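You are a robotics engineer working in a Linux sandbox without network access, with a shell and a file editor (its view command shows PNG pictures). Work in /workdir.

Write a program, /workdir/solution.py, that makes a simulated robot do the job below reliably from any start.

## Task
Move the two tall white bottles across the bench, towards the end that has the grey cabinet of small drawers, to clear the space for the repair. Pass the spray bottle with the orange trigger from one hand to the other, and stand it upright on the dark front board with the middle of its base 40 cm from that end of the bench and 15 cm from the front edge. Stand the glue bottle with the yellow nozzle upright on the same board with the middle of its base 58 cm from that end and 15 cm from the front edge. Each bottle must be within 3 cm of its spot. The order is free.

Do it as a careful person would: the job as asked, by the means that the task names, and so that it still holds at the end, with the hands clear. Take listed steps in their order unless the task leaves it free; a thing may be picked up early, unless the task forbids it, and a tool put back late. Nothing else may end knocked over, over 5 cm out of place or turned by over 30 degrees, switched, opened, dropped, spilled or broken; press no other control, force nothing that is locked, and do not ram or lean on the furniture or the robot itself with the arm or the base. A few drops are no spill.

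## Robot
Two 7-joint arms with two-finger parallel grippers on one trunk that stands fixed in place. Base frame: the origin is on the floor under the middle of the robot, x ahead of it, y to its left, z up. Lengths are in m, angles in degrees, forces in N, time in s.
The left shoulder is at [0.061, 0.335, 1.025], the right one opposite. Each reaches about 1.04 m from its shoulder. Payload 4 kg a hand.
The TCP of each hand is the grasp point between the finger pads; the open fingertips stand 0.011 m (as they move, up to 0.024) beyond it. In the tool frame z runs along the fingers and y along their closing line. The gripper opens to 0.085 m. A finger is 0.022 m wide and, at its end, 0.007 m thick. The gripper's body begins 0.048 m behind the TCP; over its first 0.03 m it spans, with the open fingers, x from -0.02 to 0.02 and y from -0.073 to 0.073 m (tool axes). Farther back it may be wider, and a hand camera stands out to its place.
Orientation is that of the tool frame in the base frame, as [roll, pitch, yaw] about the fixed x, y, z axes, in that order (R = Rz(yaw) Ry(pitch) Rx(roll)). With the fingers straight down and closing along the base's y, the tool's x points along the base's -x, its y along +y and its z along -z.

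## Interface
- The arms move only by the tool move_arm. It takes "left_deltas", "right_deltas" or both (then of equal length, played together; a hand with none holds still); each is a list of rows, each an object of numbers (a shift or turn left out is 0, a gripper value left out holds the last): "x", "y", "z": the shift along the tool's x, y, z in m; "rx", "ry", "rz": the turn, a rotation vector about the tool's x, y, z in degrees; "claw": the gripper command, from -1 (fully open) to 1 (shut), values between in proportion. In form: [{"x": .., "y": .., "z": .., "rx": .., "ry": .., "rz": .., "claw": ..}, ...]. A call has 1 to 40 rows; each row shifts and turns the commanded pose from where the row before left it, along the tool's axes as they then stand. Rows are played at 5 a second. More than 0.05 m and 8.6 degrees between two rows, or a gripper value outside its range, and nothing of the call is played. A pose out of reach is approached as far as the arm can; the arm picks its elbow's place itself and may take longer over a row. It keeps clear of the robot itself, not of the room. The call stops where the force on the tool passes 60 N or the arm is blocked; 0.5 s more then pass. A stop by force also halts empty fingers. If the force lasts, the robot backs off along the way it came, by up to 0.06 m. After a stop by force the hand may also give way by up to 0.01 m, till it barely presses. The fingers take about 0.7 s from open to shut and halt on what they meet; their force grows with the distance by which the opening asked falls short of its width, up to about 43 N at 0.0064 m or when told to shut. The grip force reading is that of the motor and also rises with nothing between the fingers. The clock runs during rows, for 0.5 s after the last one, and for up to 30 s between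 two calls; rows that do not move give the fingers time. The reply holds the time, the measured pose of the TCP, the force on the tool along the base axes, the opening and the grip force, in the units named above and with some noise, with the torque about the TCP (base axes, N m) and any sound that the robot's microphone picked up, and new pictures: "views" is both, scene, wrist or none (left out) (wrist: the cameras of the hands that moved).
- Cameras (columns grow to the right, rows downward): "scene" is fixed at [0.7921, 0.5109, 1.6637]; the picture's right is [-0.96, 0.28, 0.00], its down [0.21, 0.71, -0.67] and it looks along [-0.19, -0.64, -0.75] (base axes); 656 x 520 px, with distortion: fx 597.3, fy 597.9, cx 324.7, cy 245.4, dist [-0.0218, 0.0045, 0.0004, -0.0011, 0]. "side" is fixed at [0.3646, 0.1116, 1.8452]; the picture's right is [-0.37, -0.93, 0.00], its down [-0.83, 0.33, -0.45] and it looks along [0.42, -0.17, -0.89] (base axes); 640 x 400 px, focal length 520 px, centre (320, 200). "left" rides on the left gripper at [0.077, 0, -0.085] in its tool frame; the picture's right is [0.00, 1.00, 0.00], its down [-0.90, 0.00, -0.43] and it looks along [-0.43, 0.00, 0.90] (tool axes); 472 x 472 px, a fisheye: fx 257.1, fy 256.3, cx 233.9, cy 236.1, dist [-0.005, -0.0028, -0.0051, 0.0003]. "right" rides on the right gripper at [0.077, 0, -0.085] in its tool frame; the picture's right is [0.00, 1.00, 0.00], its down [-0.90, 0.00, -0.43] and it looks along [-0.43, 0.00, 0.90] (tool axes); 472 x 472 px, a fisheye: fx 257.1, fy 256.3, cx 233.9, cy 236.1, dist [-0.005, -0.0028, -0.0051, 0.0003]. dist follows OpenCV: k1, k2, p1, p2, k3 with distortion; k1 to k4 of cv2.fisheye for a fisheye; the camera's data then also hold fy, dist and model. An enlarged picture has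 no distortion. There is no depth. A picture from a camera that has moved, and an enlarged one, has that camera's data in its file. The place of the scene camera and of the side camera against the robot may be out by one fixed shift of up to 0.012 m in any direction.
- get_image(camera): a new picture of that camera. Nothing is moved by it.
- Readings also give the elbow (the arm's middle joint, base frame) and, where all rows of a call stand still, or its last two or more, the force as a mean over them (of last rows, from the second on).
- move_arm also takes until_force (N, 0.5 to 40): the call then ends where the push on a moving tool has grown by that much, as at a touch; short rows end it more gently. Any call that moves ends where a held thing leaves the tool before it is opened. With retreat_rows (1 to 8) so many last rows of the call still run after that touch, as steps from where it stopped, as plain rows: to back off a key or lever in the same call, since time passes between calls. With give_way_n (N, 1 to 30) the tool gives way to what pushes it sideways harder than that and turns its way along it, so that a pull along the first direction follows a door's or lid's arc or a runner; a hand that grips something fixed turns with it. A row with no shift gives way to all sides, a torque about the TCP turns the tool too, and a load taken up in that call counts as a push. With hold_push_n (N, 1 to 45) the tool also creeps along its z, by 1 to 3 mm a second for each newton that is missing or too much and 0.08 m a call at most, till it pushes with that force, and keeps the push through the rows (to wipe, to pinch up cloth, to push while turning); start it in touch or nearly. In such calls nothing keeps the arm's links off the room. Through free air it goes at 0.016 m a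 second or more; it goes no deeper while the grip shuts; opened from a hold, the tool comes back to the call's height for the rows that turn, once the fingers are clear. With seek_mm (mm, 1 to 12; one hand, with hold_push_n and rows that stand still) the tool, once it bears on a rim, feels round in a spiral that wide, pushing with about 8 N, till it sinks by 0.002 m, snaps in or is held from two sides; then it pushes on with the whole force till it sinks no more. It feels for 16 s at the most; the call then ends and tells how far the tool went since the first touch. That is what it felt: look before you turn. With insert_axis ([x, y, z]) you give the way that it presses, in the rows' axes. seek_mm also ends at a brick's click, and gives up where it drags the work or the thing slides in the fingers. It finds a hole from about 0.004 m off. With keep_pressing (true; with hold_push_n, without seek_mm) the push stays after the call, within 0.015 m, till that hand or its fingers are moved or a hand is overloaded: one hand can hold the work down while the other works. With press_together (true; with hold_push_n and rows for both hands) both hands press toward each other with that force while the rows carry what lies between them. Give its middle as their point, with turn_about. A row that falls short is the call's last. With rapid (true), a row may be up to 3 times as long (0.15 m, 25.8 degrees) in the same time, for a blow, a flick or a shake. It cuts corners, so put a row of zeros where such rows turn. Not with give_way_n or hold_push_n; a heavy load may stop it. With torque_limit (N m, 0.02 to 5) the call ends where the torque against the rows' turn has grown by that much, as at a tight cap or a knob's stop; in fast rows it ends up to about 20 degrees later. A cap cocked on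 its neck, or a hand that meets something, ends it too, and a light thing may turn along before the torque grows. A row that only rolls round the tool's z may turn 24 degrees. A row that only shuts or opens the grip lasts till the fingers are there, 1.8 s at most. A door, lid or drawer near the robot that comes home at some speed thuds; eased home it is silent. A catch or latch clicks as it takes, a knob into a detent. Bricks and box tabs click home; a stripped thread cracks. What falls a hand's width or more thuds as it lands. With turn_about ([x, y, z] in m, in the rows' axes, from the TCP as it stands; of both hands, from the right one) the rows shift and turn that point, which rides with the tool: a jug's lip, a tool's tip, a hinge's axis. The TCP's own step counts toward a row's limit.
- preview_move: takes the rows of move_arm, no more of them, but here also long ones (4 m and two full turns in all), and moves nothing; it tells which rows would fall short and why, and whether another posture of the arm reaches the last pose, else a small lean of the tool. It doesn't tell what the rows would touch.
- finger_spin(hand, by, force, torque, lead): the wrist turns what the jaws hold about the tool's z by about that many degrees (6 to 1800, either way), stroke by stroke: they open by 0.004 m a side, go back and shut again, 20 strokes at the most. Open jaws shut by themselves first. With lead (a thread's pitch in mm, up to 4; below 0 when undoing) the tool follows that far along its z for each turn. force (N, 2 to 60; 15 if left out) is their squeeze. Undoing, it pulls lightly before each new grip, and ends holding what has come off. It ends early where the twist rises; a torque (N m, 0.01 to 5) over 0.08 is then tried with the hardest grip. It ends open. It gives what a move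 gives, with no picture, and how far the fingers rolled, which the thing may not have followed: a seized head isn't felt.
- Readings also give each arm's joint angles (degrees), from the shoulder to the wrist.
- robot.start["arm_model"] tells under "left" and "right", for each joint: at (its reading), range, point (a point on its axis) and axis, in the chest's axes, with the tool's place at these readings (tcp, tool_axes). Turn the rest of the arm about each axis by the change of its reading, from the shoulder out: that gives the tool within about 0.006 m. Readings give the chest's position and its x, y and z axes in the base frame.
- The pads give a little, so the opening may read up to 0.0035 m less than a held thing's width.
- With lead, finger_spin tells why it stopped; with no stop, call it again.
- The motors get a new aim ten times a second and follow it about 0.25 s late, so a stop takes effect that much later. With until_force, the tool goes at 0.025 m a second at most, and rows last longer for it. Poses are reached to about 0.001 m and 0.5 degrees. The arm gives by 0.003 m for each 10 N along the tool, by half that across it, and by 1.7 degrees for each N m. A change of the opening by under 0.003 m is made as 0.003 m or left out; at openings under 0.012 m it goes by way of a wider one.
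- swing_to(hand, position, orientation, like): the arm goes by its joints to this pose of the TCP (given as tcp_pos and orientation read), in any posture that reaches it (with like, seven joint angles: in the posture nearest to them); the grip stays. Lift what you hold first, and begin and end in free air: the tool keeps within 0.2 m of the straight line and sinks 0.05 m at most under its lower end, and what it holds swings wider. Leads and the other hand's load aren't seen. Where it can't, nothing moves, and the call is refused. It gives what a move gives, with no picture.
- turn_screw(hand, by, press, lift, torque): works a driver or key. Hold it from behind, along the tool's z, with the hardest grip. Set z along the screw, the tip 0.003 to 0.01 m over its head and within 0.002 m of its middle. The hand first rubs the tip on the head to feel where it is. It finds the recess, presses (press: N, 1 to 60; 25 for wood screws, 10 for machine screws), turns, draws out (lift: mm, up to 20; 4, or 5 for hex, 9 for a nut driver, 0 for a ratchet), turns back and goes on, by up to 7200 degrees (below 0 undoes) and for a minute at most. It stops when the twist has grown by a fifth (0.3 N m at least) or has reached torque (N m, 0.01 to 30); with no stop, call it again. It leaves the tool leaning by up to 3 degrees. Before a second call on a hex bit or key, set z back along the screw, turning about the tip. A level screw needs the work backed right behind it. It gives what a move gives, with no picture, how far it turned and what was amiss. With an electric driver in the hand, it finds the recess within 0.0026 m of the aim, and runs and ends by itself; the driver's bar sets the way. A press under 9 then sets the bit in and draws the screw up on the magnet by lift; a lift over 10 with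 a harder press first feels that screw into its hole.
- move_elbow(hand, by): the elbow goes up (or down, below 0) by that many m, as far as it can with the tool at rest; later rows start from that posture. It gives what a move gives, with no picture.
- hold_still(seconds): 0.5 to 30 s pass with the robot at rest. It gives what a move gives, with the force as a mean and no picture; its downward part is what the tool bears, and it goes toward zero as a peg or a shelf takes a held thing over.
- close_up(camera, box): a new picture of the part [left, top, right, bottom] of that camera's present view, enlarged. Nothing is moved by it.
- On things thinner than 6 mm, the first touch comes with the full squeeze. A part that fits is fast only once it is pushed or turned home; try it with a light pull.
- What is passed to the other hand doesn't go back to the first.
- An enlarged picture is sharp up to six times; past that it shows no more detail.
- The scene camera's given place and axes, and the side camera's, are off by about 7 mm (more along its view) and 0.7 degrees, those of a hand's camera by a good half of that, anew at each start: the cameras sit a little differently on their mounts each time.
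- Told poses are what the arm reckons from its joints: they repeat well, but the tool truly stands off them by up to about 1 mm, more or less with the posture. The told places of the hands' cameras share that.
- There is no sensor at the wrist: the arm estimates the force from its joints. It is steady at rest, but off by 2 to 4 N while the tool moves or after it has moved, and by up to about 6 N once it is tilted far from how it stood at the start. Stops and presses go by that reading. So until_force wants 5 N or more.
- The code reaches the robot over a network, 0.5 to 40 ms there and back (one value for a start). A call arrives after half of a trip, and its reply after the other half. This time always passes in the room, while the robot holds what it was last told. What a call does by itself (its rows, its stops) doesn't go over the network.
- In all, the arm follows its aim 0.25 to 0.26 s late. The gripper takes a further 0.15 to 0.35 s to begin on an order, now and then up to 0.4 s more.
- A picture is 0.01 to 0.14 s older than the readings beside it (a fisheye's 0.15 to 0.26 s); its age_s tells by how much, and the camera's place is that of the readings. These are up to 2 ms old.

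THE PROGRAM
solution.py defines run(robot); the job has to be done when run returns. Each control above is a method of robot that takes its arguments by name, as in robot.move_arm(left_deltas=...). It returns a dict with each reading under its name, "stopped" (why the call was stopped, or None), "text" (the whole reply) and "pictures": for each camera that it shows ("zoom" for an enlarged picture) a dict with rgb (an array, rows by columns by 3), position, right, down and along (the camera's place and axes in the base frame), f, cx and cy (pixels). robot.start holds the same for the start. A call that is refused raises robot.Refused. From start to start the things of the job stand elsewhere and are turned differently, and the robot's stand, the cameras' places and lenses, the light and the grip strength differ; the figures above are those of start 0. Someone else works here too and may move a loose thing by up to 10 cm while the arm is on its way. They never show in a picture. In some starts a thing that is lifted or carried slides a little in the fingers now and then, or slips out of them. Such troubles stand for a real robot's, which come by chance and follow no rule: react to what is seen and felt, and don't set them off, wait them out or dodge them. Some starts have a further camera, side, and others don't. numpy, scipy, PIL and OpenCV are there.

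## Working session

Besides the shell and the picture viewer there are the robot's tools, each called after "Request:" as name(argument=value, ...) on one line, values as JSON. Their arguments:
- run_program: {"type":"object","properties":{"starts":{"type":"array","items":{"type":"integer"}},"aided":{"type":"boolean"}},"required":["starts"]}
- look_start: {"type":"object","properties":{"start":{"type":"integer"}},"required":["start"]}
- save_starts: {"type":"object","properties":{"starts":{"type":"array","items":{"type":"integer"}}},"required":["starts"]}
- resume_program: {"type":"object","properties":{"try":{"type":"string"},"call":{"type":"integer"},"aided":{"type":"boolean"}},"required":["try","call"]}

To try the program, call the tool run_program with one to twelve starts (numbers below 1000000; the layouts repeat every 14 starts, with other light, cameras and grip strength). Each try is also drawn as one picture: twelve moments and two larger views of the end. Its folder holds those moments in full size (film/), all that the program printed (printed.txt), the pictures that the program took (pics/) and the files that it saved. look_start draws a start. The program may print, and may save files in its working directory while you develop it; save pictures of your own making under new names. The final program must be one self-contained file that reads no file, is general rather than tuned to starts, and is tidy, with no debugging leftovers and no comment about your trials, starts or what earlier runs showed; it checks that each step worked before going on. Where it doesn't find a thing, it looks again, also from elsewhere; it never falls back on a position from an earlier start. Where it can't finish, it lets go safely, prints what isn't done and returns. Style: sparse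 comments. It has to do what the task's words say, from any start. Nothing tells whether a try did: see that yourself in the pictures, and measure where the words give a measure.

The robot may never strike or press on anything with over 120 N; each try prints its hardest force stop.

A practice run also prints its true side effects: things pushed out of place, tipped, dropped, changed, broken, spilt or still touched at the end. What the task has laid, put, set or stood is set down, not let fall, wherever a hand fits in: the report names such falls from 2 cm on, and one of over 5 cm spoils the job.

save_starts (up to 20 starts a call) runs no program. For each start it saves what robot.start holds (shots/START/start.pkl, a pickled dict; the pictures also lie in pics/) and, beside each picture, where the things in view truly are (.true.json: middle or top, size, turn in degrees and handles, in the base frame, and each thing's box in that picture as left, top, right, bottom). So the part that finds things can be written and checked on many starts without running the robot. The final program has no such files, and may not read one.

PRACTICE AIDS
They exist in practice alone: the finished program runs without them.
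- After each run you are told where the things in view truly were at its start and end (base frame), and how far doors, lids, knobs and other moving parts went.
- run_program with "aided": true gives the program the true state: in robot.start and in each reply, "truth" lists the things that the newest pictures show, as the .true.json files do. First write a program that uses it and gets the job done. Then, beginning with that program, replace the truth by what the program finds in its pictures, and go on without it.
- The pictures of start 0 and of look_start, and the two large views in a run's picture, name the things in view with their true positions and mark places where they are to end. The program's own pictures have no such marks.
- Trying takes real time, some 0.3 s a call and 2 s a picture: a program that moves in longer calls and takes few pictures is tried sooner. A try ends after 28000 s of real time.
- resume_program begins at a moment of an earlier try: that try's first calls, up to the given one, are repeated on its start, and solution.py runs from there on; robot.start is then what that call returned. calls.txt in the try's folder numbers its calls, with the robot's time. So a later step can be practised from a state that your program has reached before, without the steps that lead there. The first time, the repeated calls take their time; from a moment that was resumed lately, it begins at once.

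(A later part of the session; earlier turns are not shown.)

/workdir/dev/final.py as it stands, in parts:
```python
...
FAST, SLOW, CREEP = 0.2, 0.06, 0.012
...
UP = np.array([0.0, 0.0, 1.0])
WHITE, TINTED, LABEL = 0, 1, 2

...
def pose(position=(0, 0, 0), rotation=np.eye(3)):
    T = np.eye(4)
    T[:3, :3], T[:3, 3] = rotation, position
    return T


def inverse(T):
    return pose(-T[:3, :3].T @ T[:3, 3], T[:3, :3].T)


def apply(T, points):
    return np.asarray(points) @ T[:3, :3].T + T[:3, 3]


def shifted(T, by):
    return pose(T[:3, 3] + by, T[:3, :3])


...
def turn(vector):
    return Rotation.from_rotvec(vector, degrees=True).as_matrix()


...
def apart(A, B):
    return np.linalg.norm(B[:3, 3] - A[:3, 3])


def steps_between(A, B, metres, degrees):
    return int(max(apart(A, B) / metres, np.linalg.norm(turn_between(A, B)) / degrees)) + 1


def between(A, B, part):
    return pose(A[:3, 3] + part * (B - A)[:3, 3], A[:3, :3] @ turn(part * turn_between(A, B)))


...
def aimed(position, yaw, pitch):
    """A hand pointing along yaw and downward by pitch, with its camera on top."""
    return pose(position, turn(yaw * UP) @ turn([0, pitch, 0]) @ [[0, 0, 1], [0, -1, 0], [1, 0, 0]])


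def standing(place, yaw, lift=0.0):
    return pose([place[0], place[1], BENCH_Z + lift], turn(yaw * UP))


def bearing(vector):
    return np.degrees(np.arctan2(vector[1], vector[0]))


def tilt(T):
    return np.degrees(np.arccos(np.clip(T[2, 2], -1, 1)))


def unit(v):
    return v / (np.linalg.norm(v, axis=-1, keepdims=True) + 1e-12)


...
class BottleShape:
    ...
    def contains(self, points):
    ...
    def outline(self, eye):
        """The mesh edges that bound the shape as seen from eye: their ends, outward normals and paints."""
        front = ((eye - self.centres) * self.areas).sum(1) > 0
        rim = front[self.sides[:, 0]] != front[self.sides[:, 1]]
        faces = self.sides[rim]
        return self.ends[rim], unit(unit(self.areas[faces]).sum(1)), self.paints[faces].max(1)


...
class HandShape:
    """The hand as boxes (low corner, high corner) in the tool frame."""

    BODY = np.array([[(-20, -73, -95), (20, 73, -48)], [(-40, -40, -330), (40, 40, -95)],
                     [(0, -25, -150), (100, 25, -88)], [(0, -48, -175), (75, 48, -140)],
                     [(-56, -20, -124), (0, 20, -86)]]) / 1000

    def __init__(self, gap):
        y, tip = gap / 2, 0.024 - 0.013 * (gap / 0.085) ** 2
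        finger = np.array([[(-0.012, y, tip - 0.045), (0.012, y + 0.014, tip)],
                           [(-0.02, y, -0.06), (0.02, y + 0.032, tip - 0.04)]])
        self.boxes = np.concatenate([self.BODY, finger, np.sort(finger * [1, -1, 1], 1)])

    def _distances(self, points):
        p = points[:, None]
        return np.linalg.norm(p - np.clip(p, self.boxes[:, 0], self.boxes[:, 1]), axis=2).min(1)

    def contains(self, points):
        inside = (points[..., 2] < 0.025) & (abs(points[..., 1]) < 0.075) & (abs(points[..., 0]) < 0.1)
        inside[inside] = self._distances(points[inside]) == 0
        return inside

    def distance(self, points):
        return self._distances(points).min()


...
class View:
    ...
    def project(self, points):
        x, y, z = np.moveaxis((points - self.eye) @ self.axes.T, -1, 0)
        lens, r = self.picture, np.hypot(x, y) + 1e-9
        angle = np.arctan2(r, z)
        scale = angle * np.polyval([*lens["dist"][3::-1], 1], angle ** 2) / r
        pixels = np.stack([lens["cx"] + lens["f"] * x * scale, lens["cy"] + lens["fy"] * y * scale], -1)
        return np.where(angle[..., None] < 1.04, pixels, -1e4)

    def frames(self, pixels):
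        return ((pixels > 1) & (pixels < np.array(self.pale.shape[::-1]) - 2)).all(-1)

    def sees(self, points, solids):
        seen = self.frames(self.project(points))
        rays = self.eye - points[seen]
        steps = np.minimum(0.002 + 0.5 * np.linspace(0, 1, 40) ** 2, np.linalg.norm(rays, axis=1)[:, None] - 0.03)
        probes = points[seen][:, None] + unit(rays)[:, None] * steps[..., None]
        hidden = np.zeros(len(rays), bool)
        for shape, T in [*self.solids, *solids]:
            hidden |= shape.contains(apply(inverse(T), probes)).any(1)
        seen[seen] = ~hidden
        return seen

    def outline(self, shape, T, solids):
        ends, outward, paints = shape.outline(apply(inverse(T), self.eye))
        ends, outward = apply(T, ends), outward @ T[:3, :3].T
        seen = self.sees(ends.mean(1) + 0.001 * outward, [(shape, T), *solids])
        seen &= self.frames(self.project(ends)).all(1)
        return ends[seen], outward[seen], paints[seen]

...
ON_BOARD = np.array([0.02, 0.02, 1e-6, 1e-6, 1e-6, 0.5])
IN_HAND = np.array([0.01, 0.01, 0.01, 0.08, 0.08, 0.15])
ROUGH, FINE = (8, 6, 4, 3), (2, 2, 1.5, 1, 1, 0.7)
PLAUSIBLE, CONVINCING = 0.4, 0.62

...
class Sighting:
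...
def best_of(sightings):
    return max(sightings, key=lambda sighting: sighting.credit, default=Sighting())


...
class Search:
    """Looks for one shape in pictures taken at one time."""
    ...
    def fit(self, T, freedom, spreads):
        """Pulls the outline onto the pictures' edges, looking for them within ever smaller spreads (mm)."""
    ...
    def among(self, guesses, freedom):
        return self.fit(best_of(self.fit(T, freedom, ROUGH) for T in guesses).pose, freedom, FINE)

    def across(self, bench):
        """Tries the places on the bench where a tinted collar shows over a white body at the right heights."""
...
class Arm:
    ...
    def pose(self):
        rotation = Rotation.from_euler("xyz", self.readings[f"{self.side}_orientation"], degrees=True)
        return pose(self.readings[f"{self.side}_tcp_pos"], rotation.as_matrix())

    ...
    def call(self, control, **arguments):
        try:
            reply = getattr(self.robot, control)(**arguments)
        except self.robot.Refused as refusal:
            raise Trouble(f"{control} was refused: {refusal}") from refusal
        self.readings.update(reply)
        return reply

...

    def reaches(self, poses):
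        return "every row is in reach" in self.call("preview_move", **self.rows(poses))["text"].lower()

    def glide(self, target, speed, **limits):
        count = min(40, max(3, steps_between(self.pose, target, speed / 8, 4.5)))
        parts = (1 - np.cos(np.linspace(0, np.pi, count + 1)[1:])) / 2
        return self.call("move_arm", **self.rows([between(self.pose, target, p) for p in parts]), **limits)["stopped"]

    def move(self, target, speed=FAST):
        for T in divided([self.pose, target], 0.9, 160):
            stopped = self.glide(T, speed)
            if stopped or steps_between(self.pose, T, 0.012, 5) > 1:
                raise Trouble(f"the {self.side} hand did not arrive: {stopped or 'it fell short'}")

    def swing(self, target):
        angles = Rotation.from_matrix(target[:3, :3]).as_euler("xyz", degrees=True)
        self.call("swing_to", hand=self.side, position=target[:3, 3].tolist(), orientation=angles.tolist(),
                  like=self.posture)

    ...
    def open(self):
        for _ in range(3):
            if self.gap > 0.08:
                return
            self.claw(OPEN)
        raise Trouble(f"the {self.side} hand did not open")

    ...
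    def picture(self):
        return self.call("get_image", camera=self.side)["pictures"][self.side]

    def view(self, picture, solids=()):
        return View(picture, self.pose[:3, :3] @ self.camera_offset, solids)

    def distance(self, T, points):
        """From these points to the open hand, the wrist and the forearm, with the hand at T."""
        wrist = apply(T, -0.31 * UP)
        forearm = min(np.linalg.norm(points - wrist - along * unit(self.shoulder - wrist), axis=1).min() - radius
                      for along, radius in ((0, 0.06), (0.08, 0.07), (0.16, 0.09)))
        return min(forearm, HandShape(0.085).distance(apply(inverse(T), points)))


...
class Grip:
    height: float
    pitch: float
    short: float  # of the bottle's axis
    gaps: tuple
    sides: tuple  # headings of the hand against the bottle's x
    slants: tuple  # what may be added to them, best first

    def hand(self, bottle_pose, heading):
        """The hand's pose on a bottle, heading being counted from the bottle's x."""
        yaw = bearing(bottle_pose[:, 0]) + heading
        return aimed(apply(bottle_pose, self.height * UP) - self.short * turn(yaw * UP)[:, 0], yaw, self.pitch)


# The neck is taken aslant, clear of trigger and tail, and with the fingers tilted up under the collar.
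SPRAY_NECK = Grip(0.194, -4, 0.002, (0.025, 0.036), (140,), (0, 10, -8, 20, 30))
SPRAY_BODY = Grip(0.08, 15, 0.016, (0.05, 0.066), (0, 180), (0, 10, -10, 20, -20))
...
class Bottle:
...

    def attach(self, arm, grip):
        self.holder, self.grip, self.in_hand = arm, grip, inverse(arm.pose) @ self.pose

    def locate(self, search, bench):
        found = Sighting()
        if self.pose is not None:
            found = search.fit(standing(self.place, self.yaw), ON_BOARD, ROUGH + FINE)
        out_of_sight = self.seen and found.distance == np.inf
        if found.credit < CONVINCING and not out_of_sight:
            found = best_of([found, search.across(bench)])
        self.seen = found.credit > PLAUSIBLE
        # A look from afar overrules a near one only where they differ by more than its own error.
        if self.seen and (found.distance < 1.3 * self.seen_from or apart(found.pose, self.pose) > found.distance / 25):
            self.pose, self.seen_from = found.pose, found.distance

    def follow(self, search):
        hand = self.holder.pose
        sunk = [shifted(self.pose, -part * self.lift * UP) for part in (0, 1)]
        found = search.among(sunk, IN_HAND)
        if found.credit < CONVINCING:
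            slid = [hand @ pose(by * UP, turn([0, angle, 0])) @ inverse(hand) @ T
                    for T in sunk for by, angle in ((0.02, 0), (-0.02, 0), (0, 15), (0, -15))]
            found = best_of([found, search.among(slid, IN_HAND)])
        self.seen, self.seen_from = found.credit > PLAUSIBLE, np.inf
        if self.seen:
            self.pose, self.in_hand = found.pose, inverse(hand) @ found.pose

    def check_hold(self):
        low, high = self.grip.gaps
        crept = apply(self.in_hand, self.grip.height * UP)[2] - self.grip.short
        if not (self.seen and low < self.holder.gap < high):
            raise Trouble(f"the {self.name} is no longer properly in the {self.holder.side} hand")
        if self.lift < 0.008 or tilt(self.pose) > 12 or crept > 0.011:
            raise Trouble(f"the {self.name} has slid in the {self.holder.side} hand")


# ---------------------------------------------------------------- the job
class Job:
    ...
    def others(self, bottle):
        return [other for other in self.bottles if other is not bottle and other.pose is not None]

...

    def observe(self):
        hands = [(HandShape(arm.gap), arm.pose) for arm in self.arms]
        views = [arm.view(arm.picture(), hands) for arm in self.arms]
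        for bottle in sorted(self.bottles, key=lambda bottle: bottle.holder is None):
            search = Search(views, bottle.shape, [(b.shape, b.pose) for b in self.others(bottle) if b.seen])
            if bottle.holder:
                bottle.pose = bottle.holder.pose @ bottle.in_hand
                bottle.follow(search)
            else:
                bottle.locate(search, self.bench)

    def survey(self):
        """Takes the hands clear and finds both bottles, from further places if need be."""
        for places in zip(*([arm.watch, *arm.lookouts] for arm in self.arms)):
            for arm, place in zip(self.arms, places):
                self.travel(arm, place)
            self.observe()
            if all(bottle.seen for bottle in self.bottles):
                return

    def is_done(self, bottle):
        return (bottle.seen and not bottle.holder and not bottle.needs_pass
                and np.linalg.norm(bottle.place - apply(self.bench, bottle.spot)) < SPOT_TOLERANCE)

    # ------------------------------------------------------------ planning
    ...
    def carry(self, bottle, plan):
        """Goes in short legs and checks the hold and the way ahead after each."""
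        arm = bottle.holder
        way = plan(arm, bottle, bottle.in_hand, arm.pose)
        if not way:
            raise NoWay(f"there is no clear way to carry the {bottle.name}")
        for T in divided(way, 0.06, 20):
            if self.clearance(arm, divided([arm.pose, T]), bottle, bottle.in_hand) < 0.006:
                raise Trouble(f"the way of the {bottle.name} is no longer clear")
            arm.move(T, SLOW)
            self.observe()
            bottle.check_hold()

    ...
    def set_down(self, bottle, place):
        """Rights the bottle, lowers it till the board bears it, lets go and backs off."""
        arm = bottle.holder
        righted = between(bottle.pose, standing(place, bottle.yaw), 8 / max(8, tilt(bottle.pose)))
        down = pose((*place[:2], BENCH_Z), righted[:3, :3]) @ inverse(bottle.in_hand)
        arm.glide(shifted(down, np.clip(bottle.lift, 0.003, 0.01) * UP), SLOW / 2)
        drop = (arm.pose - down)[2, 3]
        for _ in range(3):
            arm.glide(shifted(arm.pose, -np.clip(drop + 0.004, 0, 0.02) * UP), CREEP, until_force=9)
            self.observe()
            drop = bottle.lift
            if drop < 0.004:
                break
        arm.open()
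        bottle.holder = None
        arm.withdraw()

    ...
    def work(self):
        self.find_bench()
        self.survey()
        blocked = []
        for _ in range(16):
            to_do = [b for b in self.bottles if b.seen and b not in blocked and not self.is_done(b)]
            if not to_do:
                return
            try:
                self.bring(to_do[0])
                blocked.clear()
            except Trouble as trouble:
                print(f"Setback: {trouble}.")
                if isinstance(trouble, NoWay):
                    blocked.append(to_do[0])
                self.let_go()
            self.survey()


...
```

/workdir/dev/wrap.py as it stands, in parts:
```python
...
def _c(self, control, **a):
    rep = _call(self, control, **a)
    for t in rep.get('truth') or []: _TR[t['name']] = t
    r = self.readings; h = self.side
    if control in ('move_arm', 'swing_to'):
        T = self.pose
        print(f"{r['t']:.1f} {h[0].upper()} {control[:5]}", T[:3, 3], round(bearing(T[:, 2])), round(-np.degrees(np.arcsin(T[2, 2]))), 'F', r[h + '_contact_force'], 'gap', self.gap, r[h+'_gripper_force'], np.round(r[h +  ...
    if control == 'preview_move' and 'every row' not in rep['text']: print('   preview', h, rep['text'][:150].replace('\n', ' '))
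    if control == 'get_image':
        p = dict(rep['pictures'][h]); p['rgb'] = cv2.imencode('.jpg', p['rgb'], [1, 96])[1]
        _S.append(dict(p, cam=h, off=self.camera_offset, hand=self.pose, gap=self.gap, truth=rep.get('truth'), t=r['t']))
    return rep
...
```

View /workdir/pics/show.png

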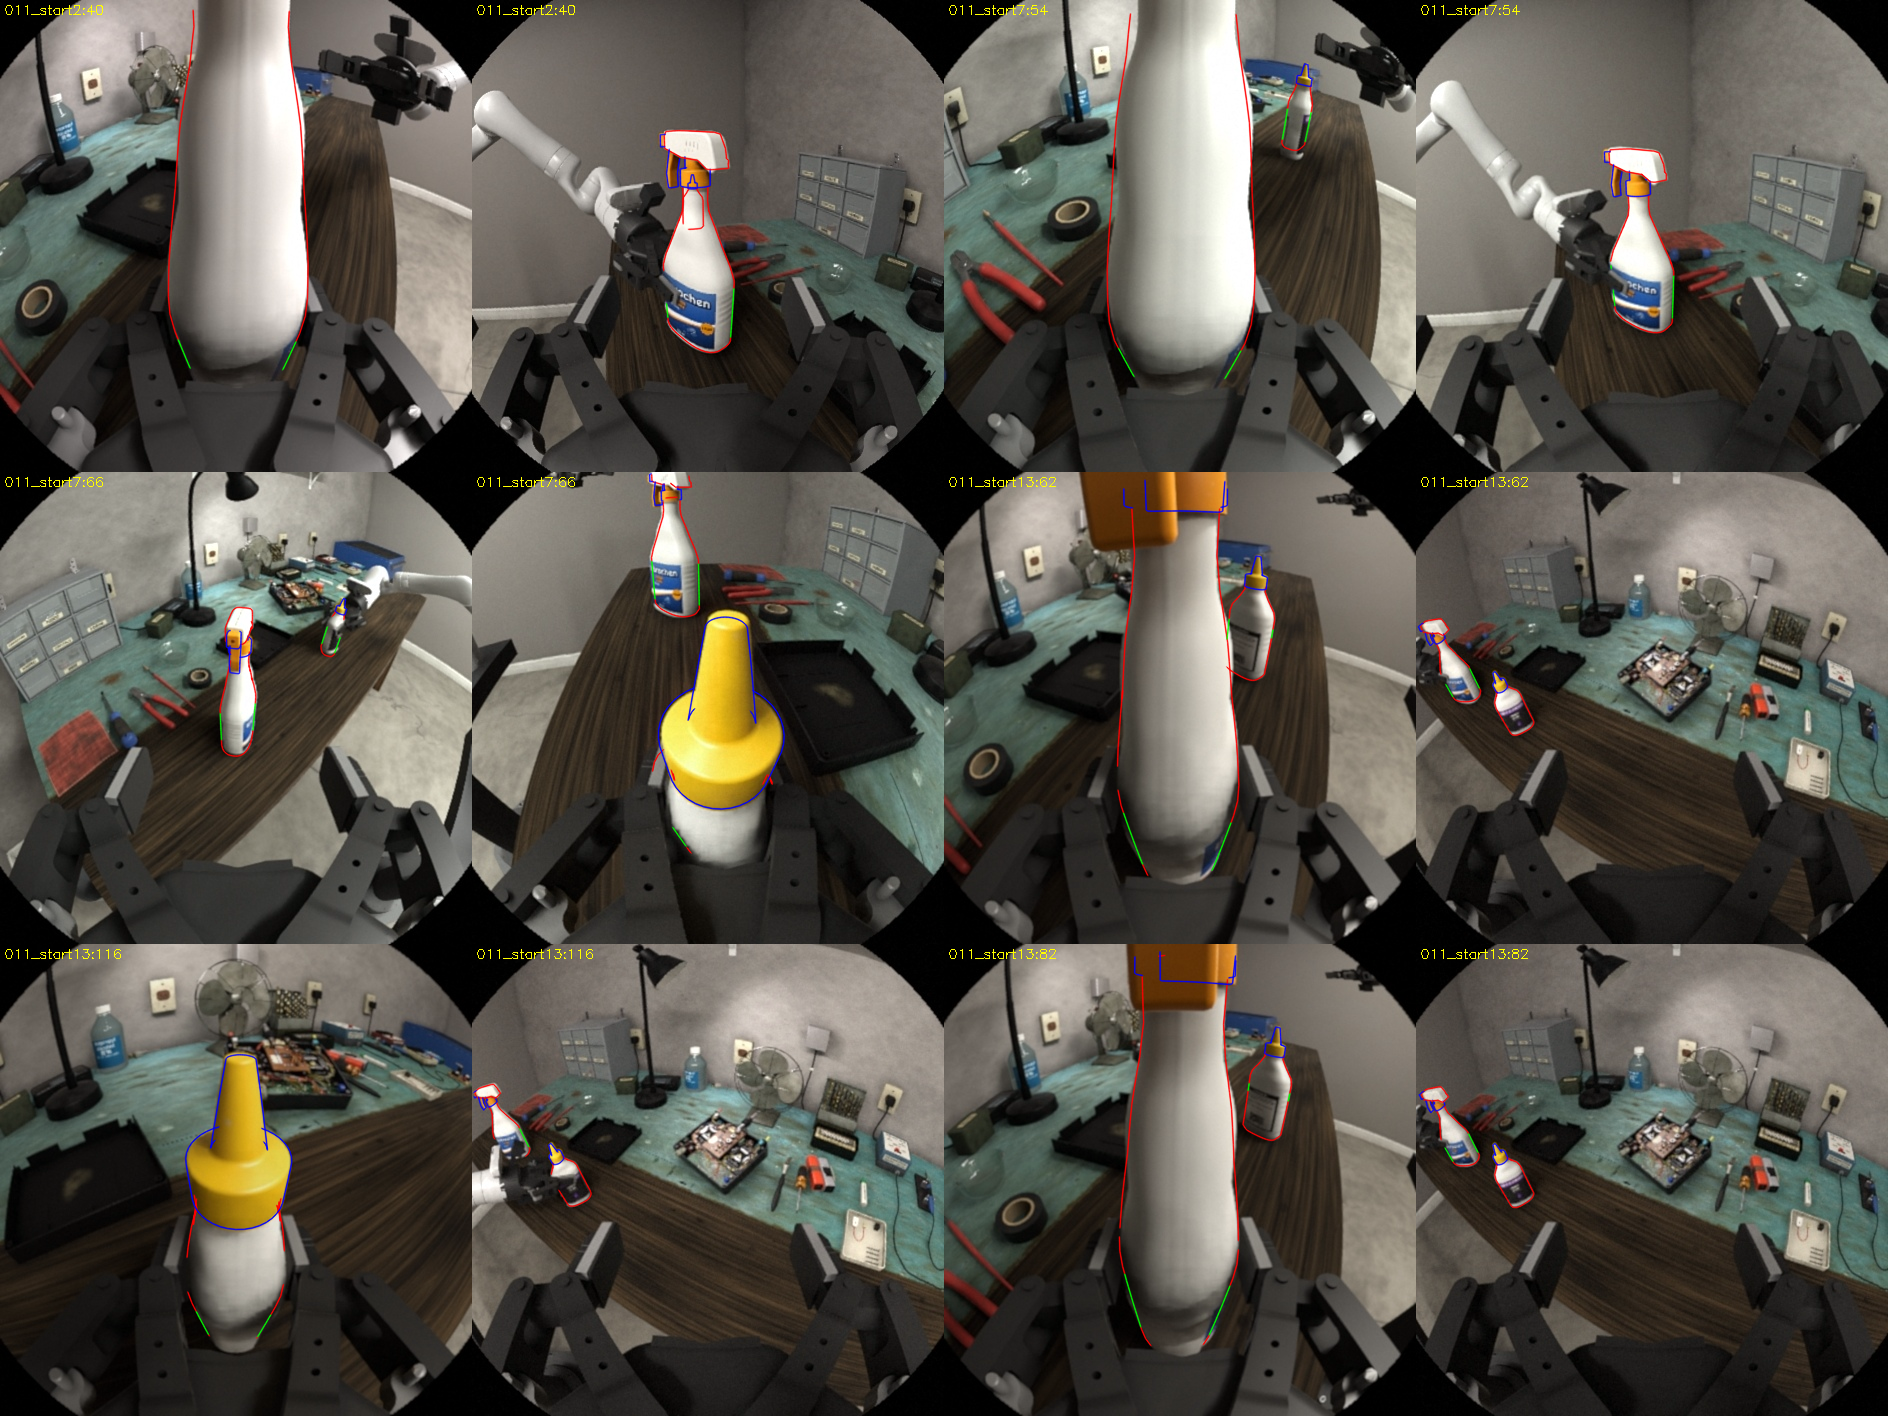

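```bash
cd /workdir/dev; cat final.py wrap.py > ../solution.py; cat >> ../solution.py <<'E'
def _run(robot):
    j=Job(robot); a=j.left; a.swing(a.over_edge)
    a.move(aimed((0.9,0.3,1.15),-20,20))
    for x in (0.98,1.02,1.05,1.1):
        T=aimed((x,0.3,1.15),-20,20); print('target',x,np.linalg.norm(apply(T,-0.31*UP)-a.shoulder),a.reaches([T])); a.glide(T,FAST); print(a.readings['text'][:260])
        a.call('move_arm',left_deltas=[{'x':0}]*5)
    print('back 2 cm'); a.glide(shifted(a.pose,(-.02,0,0)),FAST)
    print('back 15 cm'); a.glide(shifted(a.pose,(-.15,0,0)),FAST)
    a.move(aimed((0.75,0.3,0.9),0,70)); print('press')
    a.glide(aimed((0.75,0.3,0.84),0,70),CREEP,until_force=9); print(a.readings['text'][:260])
    print('up 3cm');a.glide(shifted(a.pose,(0,0,.03)),SLOW)
    print(a.call('preview_move',left_deltas=[{'x':0.01}]))
E
```

```text
(no output)
```

Request:
run_program(starts=[3], aided=true)

```text
start 3: the program ran to its end; ended at 36 s after 20 calls; force stops 0; side effects: none; picture: runs/012_start3/film.png
truly, at the start (base frame, m): spray bottle middle [0.726, -0.196, 0.985], turned -90.0 degrees; bench front board top [0.73, -0.34, 0.85], turned -90.0 degrees; glue bottle middle [0.76, -0.086, 0.937], turned 148.0 degrees; spray bottle trigger middle [0.726, -0.159, 1.075], turned to -0.0 degrees (shut 0.0, open 20.0)
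truly, at the end (base frame, m): spray bottle middle [0.726, -0.196, 0.985], turned -90.0 degrees; bench front board top [0.73, -0.34, 0.85], turned -90.0 degrees; glue bottle middle [0.76, -0.086, 0.937], turned 148.0 degrees; pliers middle [0.932, 0.352, 0.858], turned 10.0 degrees; insulating tape middle [0.92, 0.23, 0.859], turned -90.0 degrees; art brush middle [0.97, 0.3, 0.855], turned 2.0 degrees; flat screwdriver middle [0.97, 0.45, 0.865], turned -5.0 degrees; glass dish middle [1.04, 0.22, 0.868], turned -90.0 degrees; transmitter back cover middle [0.928, 0.011, 0.862], turned 94.0 degrees; shop rag middle [0.963, 0.573, 0.851], its own corners [[0.874, 0.655, 0.851], [0.88, 0.488, 0.852], [1.048, 0.493, 0.851], [1.041, 0.66, 0.852]], 100% lying open; spray bottle trigger middle [0.726, -0.159, 1.075], turned to -0.0 degrees (shut 0.0, open 20.0)
truly, parts that move: spray bottle trigger turns from 0 (shut) to 20 (open) degrees: -0 at the start, -0 to -0 on the way, -0 at the end; top right parts cabinet drawer slides from 0 (shut) to 125 (open) mm: 0 at the start, 0 to 0 on the way, 0 at the end; middle right parts cabinet drawer slides from 0 (shut) to 125 (open) mm: 0 at the start, 0 to 0 on the way, 0 at the end; top middle parts cabinet drawer slides from 0 (shut) to 125 (open) mm: 0 at the start, 0 to 0 on the way, 0 at the end; middle middle parts cabinet drawer slides from 0 (shut) to 125 (open) mm: 0 at the start, 0 to 0 on the way, 0 at the end; bottom right parts cabinet drawer slides from 0 (shut) to 125 (open) mm: 0 at the start, 0 to 0 on the way, 0 at the end
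```

```bash
cd /workdir/runs; sed 's/  */ /g' 012_start3/log.txt | grep -v "^left_\|^t:" | cut -c1-230
```

```text
6.9 L swing [0.601 0.55 1.22 ] 1 70 F [-1.0, -1.1, 0.3] gap 0.0851 0.0 [-21 27 13 42 -16 94 28] 
10.6 L move_ [0.899 0.298 1.151] -20 20 F [0.4, -0.4, 0.4] gap 0.0851 0.1 [-20 43 -27 66 -48 15 72] 
target 0.98 0.6888380958523562 True
12.7 L move_ [0.98 0.3 1.152] -20 20 F [1.3, -0.4, 1.0] gap 0.0851 0.1 [-10 54 -12 40 -42 27 56] 
14.9 L move_ [0.98 0.299 1.149] -20 20 F [1.4, -0.7, 0.3] gap 0.0851 0.0 [-10 54 -12 41 -42 27 57] 
target 1.02 0.726464707472307 True
16.0 L move_ [1.02 0.3 1.151] -20 20 F [-0.5, 0.9, 1.0] gap 0.0851 0.0 [ -6 65 -3 15 -37 39 42] 
17.5 L move_ [1.02 0.3 1.151] -20 20 F [-1.0, 1.3, 1.1] gap 0.0851 0.1 [ -6 65 -3 15 -37 39 42] 
 preview left left hand would fall short: row 1 (row 1: joint 4 at its end (1 is at the shoulder); short by 0.022 m and 0.0 degrees; no clear posture reaches the la
target 1.05 0.7548448568294138 False
18.7 L move_ [1.028 0.301 1.15 ] -20 20 F [-0.7, -0.6, 0.2] gap 0.0851 0.0 [ -6 70 -1 4 -36 44 37] 
20.2 L move_ [1.028 0.301 1.151] -20 20 F [-0.6, -0.6, 0.3] gap 0.0851 0.1 [ -6 70 -1 4 -36 44 37] 
 preview left left hand would fall short: row 1 (row 1: joint 4 at its end (1 is at the shoulder); short by 0.072 m and 0.0 degrees; no clear posture reaches the la
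target 1.1 0.8024070469614996 False
21.1 L move_ [1.028 0.3 1.15 ] -20 20 F [-1.2, -0.1, 0.2] gap 0.0851 0.0 [ -6 71 0 3 -36 44 37] 
22.6 L move_ [1.028 0.3 1.15 ] -20 20 F [-1.2, -0.2, 0.4] gap 0.0851 0.0 [ -6 71 0 3 -36 44 37] 
back 2 cm
23.7 L move_ [1.009 0.3 1.151] -20 20 F [1.8, -0.3, 2.4] gap 0.0851 0.0 [ -7 60 -6 26 -39 34 48] 
back 15 cm
25.6 L move_ [0.859 0.3 1.15 ] -20 20 F [2.2, -0.7, 1.2] gap 0.0851 0.1 [-29 40 -40 77 -49 8 78] 
28.5 L move_ [0.75 0.3 0.9 ] 0 70 F [-1.0, 0.0, 0.0] gap 0.0851 0.0 [ 15 46 25 70 -25 48 14] 
press
34.4 L move_ [0.751 0.301 0.864] 0 70 F [0.3, -0.6, 2.3] gap 0.0851 0.1 [ 16 49 25 72 -27 44 15] stopped in row 27 (left hand): the force on the tool changed by as much as was asked; the commanded pose now lies on the row's line, 
up 3cm
35.9 L move_ [0.75 0.301 0.894] 0 70 F [-0.1, -0.8, 0.9] gap 0.0851 0.0 [ 16 47 26 70 -26 48 14] 
{'stopped': None, 'text': 'every row is in reach', 'every row is in reach': '', 'truth': [{'name': 'spray bottle', 'centre': [0.726, -0.196, 0.985], 'size': [0.111, 0.058, 0.27], 'yaw': -90.0, 'tilt': 0, 'foot_top_z': [0.85, 1.12]
```

```bash
cd /workdir/dev; cat > ed.py <<'E'
def edit(pairs,f='/workdir/dev/final.py'):
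    s=open(f).read()
    for a,b in pairs:
        if isinstance(a,tuple):
            assert s.count(a[0])==1,a[0]; i=s.index(a[0]); j=s.index(a[1],i+1) if a[1] else len(s); s=s[:i]+b+s[j:]
        else:
            assert s.count(a)==1,(s.count(a),a); s=s.replace(a,b)
    open(f,'w').write(s)
E
python - <<'E'
from ed import edit
edit([
(("    def sees(self","    def outline(self, shape"),'''    def sees(self, points, solids):
        seen = self.frames(self.project(points))
        rays, lengths = unit(self.eye - points), np.linalg.norm(self.eye - points, axis=1)
        for shape, T in [*self.solids, *solids]:
            towards = apply(T, shape.middle) - points
            near = seen & (np.linalg.norm(np.cross(towards, rays), axis=1) < 0.15)
            steps = (towards * rays).sum(1)[near, None] + np.linspace(-0.14, 0.14, 40)
            steps = np.clip(steps, 0.002, lengths[near, None] - 0.03)
            probes = points[near, None] + rays[near, None] * steps[..., None]
            seen[near] = ~shape.contains(apply(inverse(T), probes)).any(1)
        return seen

'''),
('''                     [(-56, -20, -124), (0, 20, -86)]]) / 1000
''','''                     [(-56, -20, -124), (0, 20, -86)]]) / 1000
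    middle = -0.1 * UP
'''),
(("    def reaches(self","    def move(self"),'''    def reaches(self, poses):
        if max(np.linalg.norm(apply(T, WRIST) - self.shoulder) for T in poses) > WRIST_REACH:
            return False
        return "every row is in reach" in self.call("preview_move", **self.rows(poses))["text"]

    def glide(self, target, speed, **limits):
        """Moves straight with a soft start and end, and lets the arm settle; gives why it stopped, if it did."""
        count = min(40, max(3, steps_between(self.pose, target, speed / 8, 4.5)))
        parts = (1 - np.cos(np.linspace(0, np.pi, count + 1)[1:])) / 2
        rows = self.rows([between(self.pose, target, part) for part in parts])
        stopped = self.call("move_arm", **rows, **limits)["stopped"]
        for _ in range(3):
            if not stopped and steps_between(self.pose, target, 0.004, 2) > 1:
                self.call("hold_still", seconds=0.6)
        return stopped

'''),
("WHITE, TINTED, LABEL = 0, 1, 2","WRIST, WRIST_REACH = -0.31 * UP, 0.705  # in the tool frame; from the shoulder, with the elbow still bent\nWHITE, TINTED, LABEL = 0, 1, 2"),
("wrist = apply(T, -0.31 * UP)","wrist = apply(T, WRIST)"),
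('''IN_HAND = np.array([0.01, 0.01, 0.01, 0.08, 0.08, 0.15])
''','''BY_NECK = np.array([0.01, 0.01, 0.01, 0.08, 0.08, 0.15])
BY_FACES = np.array([0.01, 0.01, 0.01, 0.08, 0.08, 1e-6])
'''),
('''    slants: tuple  # what may be added to them, best first
''','''    slants: tuple  # what may be added to them, best first
    on_faces: bool = True
'''),
("(140,), (0, 10, -8, 20, 30))","(140,), (0, 10, -8, 20, 30), on_faces=False)"),
(("    def attach(self","    def check_hold"),'''    def attach(self, arm, grip):
        if grip.on_faces:  # the closing fingers square the bottle up
            slant = (bearing(arm.pose[:, 2]) - self.yaw + 90) % 180 - 90
            self.pose = self.pose @ pose(rotation=turn(slant * UP))
        self.holder, self.grip, self.in_hand = arm, grip, inverse(arm.pose) @ self.pose

    def locate(self, search, bench, wanted):
        """Finds the standing bottle. Unless it is wanted, only a convincing sight changes what is known of it."""
        found = Sighting()
        if self.pose is not None:
            found = search.fit(standing(self.place, self.yaw), ON_BOARD, ROUGH + FINE)
        if found.credit < CONVINCING and (wanted or found.distance < 0.5):
            found = best_of([found, search.across(bench)])
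        if found.credit < (PLAUSIBLE if wanted else CONVINCING):
            self.seen = self.seen and not wanted
            return
        self.seen = True
        # A look from afar overrules a near one only where they differ by more than its own error.
        if found.distance < 1.3 * self.seen_from or apart(found.pose, self.pose) > found.distance ** 2 / 12:
            self.pose, self.seen_from = found.pose, found.distance

    def follow(self, search):
        """Finds the held bottle, which may have slid down, along the fingers or round them."""
        hand, freedom = self.holder.pose, BY_FACES if self.grip.on_faces else BY_NECK
        self.pose = hand @ self.in_hand
        sunk = [shifted(self.pose, -part * self.lift * UP) for part in (0, 1)]
        found = search.among(sunk, freedom)
        if found.credit < CONVINCING:
            slid = [hand @ pose(by * UP, turn([0, angle, 0])) @ inverse(hand) @ T
                    for T in sunk for by, angle in ((0.02, 0), (-0.02, 0), (0, 15), (0, -15))]
            found = best_of([found, search.among(slid, freedom)])
        self.seen, self.seen_from = found.credit > PLAUSIBLE, np.inf
        if self.seen:
            self.pose, self.in_hand = found.pose, inverse(hand) @ found.pose

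'''),
(("    def observe(self","    def survey"),'''    def observe(self, *wanted):
        hands = [(HandShape(arm.gap), arm.pose) for arm in self.arms]
        views = [arm.view(arm.picture(), hands) for arm in self.arms]
        for bottle in sorted(self.bottles, key=lambda bottle: bottle.holder is None):
            search = Search(views, bottle.shape, [(b.shape, b.pose) for b in self.others(bottle) if b.seen])
            if bottle.holder:
                bottle.follow(search)
            else:
                bottle.locate(search, self.bench, bottle in wanted)

'''),
('''            self.observe()
            if all(''','''            self.observe(*self.bottles)
            if all('''),
('''            self.observe()
            aim, hand''','''            self.observe(bottle)
            aim, hand'''),
('''bottle.spot))
        self.observe()''','''bottle.spot))
        self.observe(bottle)'''),
("8 / max(8, tilt(bottle.pose)))","np.clip(lean - 3, 0, 8) / max(lean, 3))"),
('''        arm = bottle.holder
        righted''','''        arm, lean = bottle.holder, tilt(bottle.pose)
        righted'''),
('''            arm.glide(shifted(arm.pose, -np.clip(drop + 0.004, 0, 0.02) * UP), CREEP, until_force=9)''','''            touched = arm.glide(shifted(arm.pose, -np.clip(drop + 0.004, 0, 0.02) * UP), CREEP, until_force=9)'''),
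("if drop < 0.004:","if drop < (0.008 if touched else 0.003):"),
("for _ in range(16):","for _ in range(30):"),
("PLAUSIBLE, CONVINCING = 0.4, 0.62","PLAUSIBLE, CONVINCING = 0.35, 0.62"),
])
edit([("('move_arm', 'swing_to')","('move_arm', 'swing_to', 'hold_still')"),("rep.get('stopped') or '')","(rep.get('stopped') or '')[:90])")],'wrap.py')
E
cat final.py wrap.py > ../solution.py
```

```text
(no output)
```

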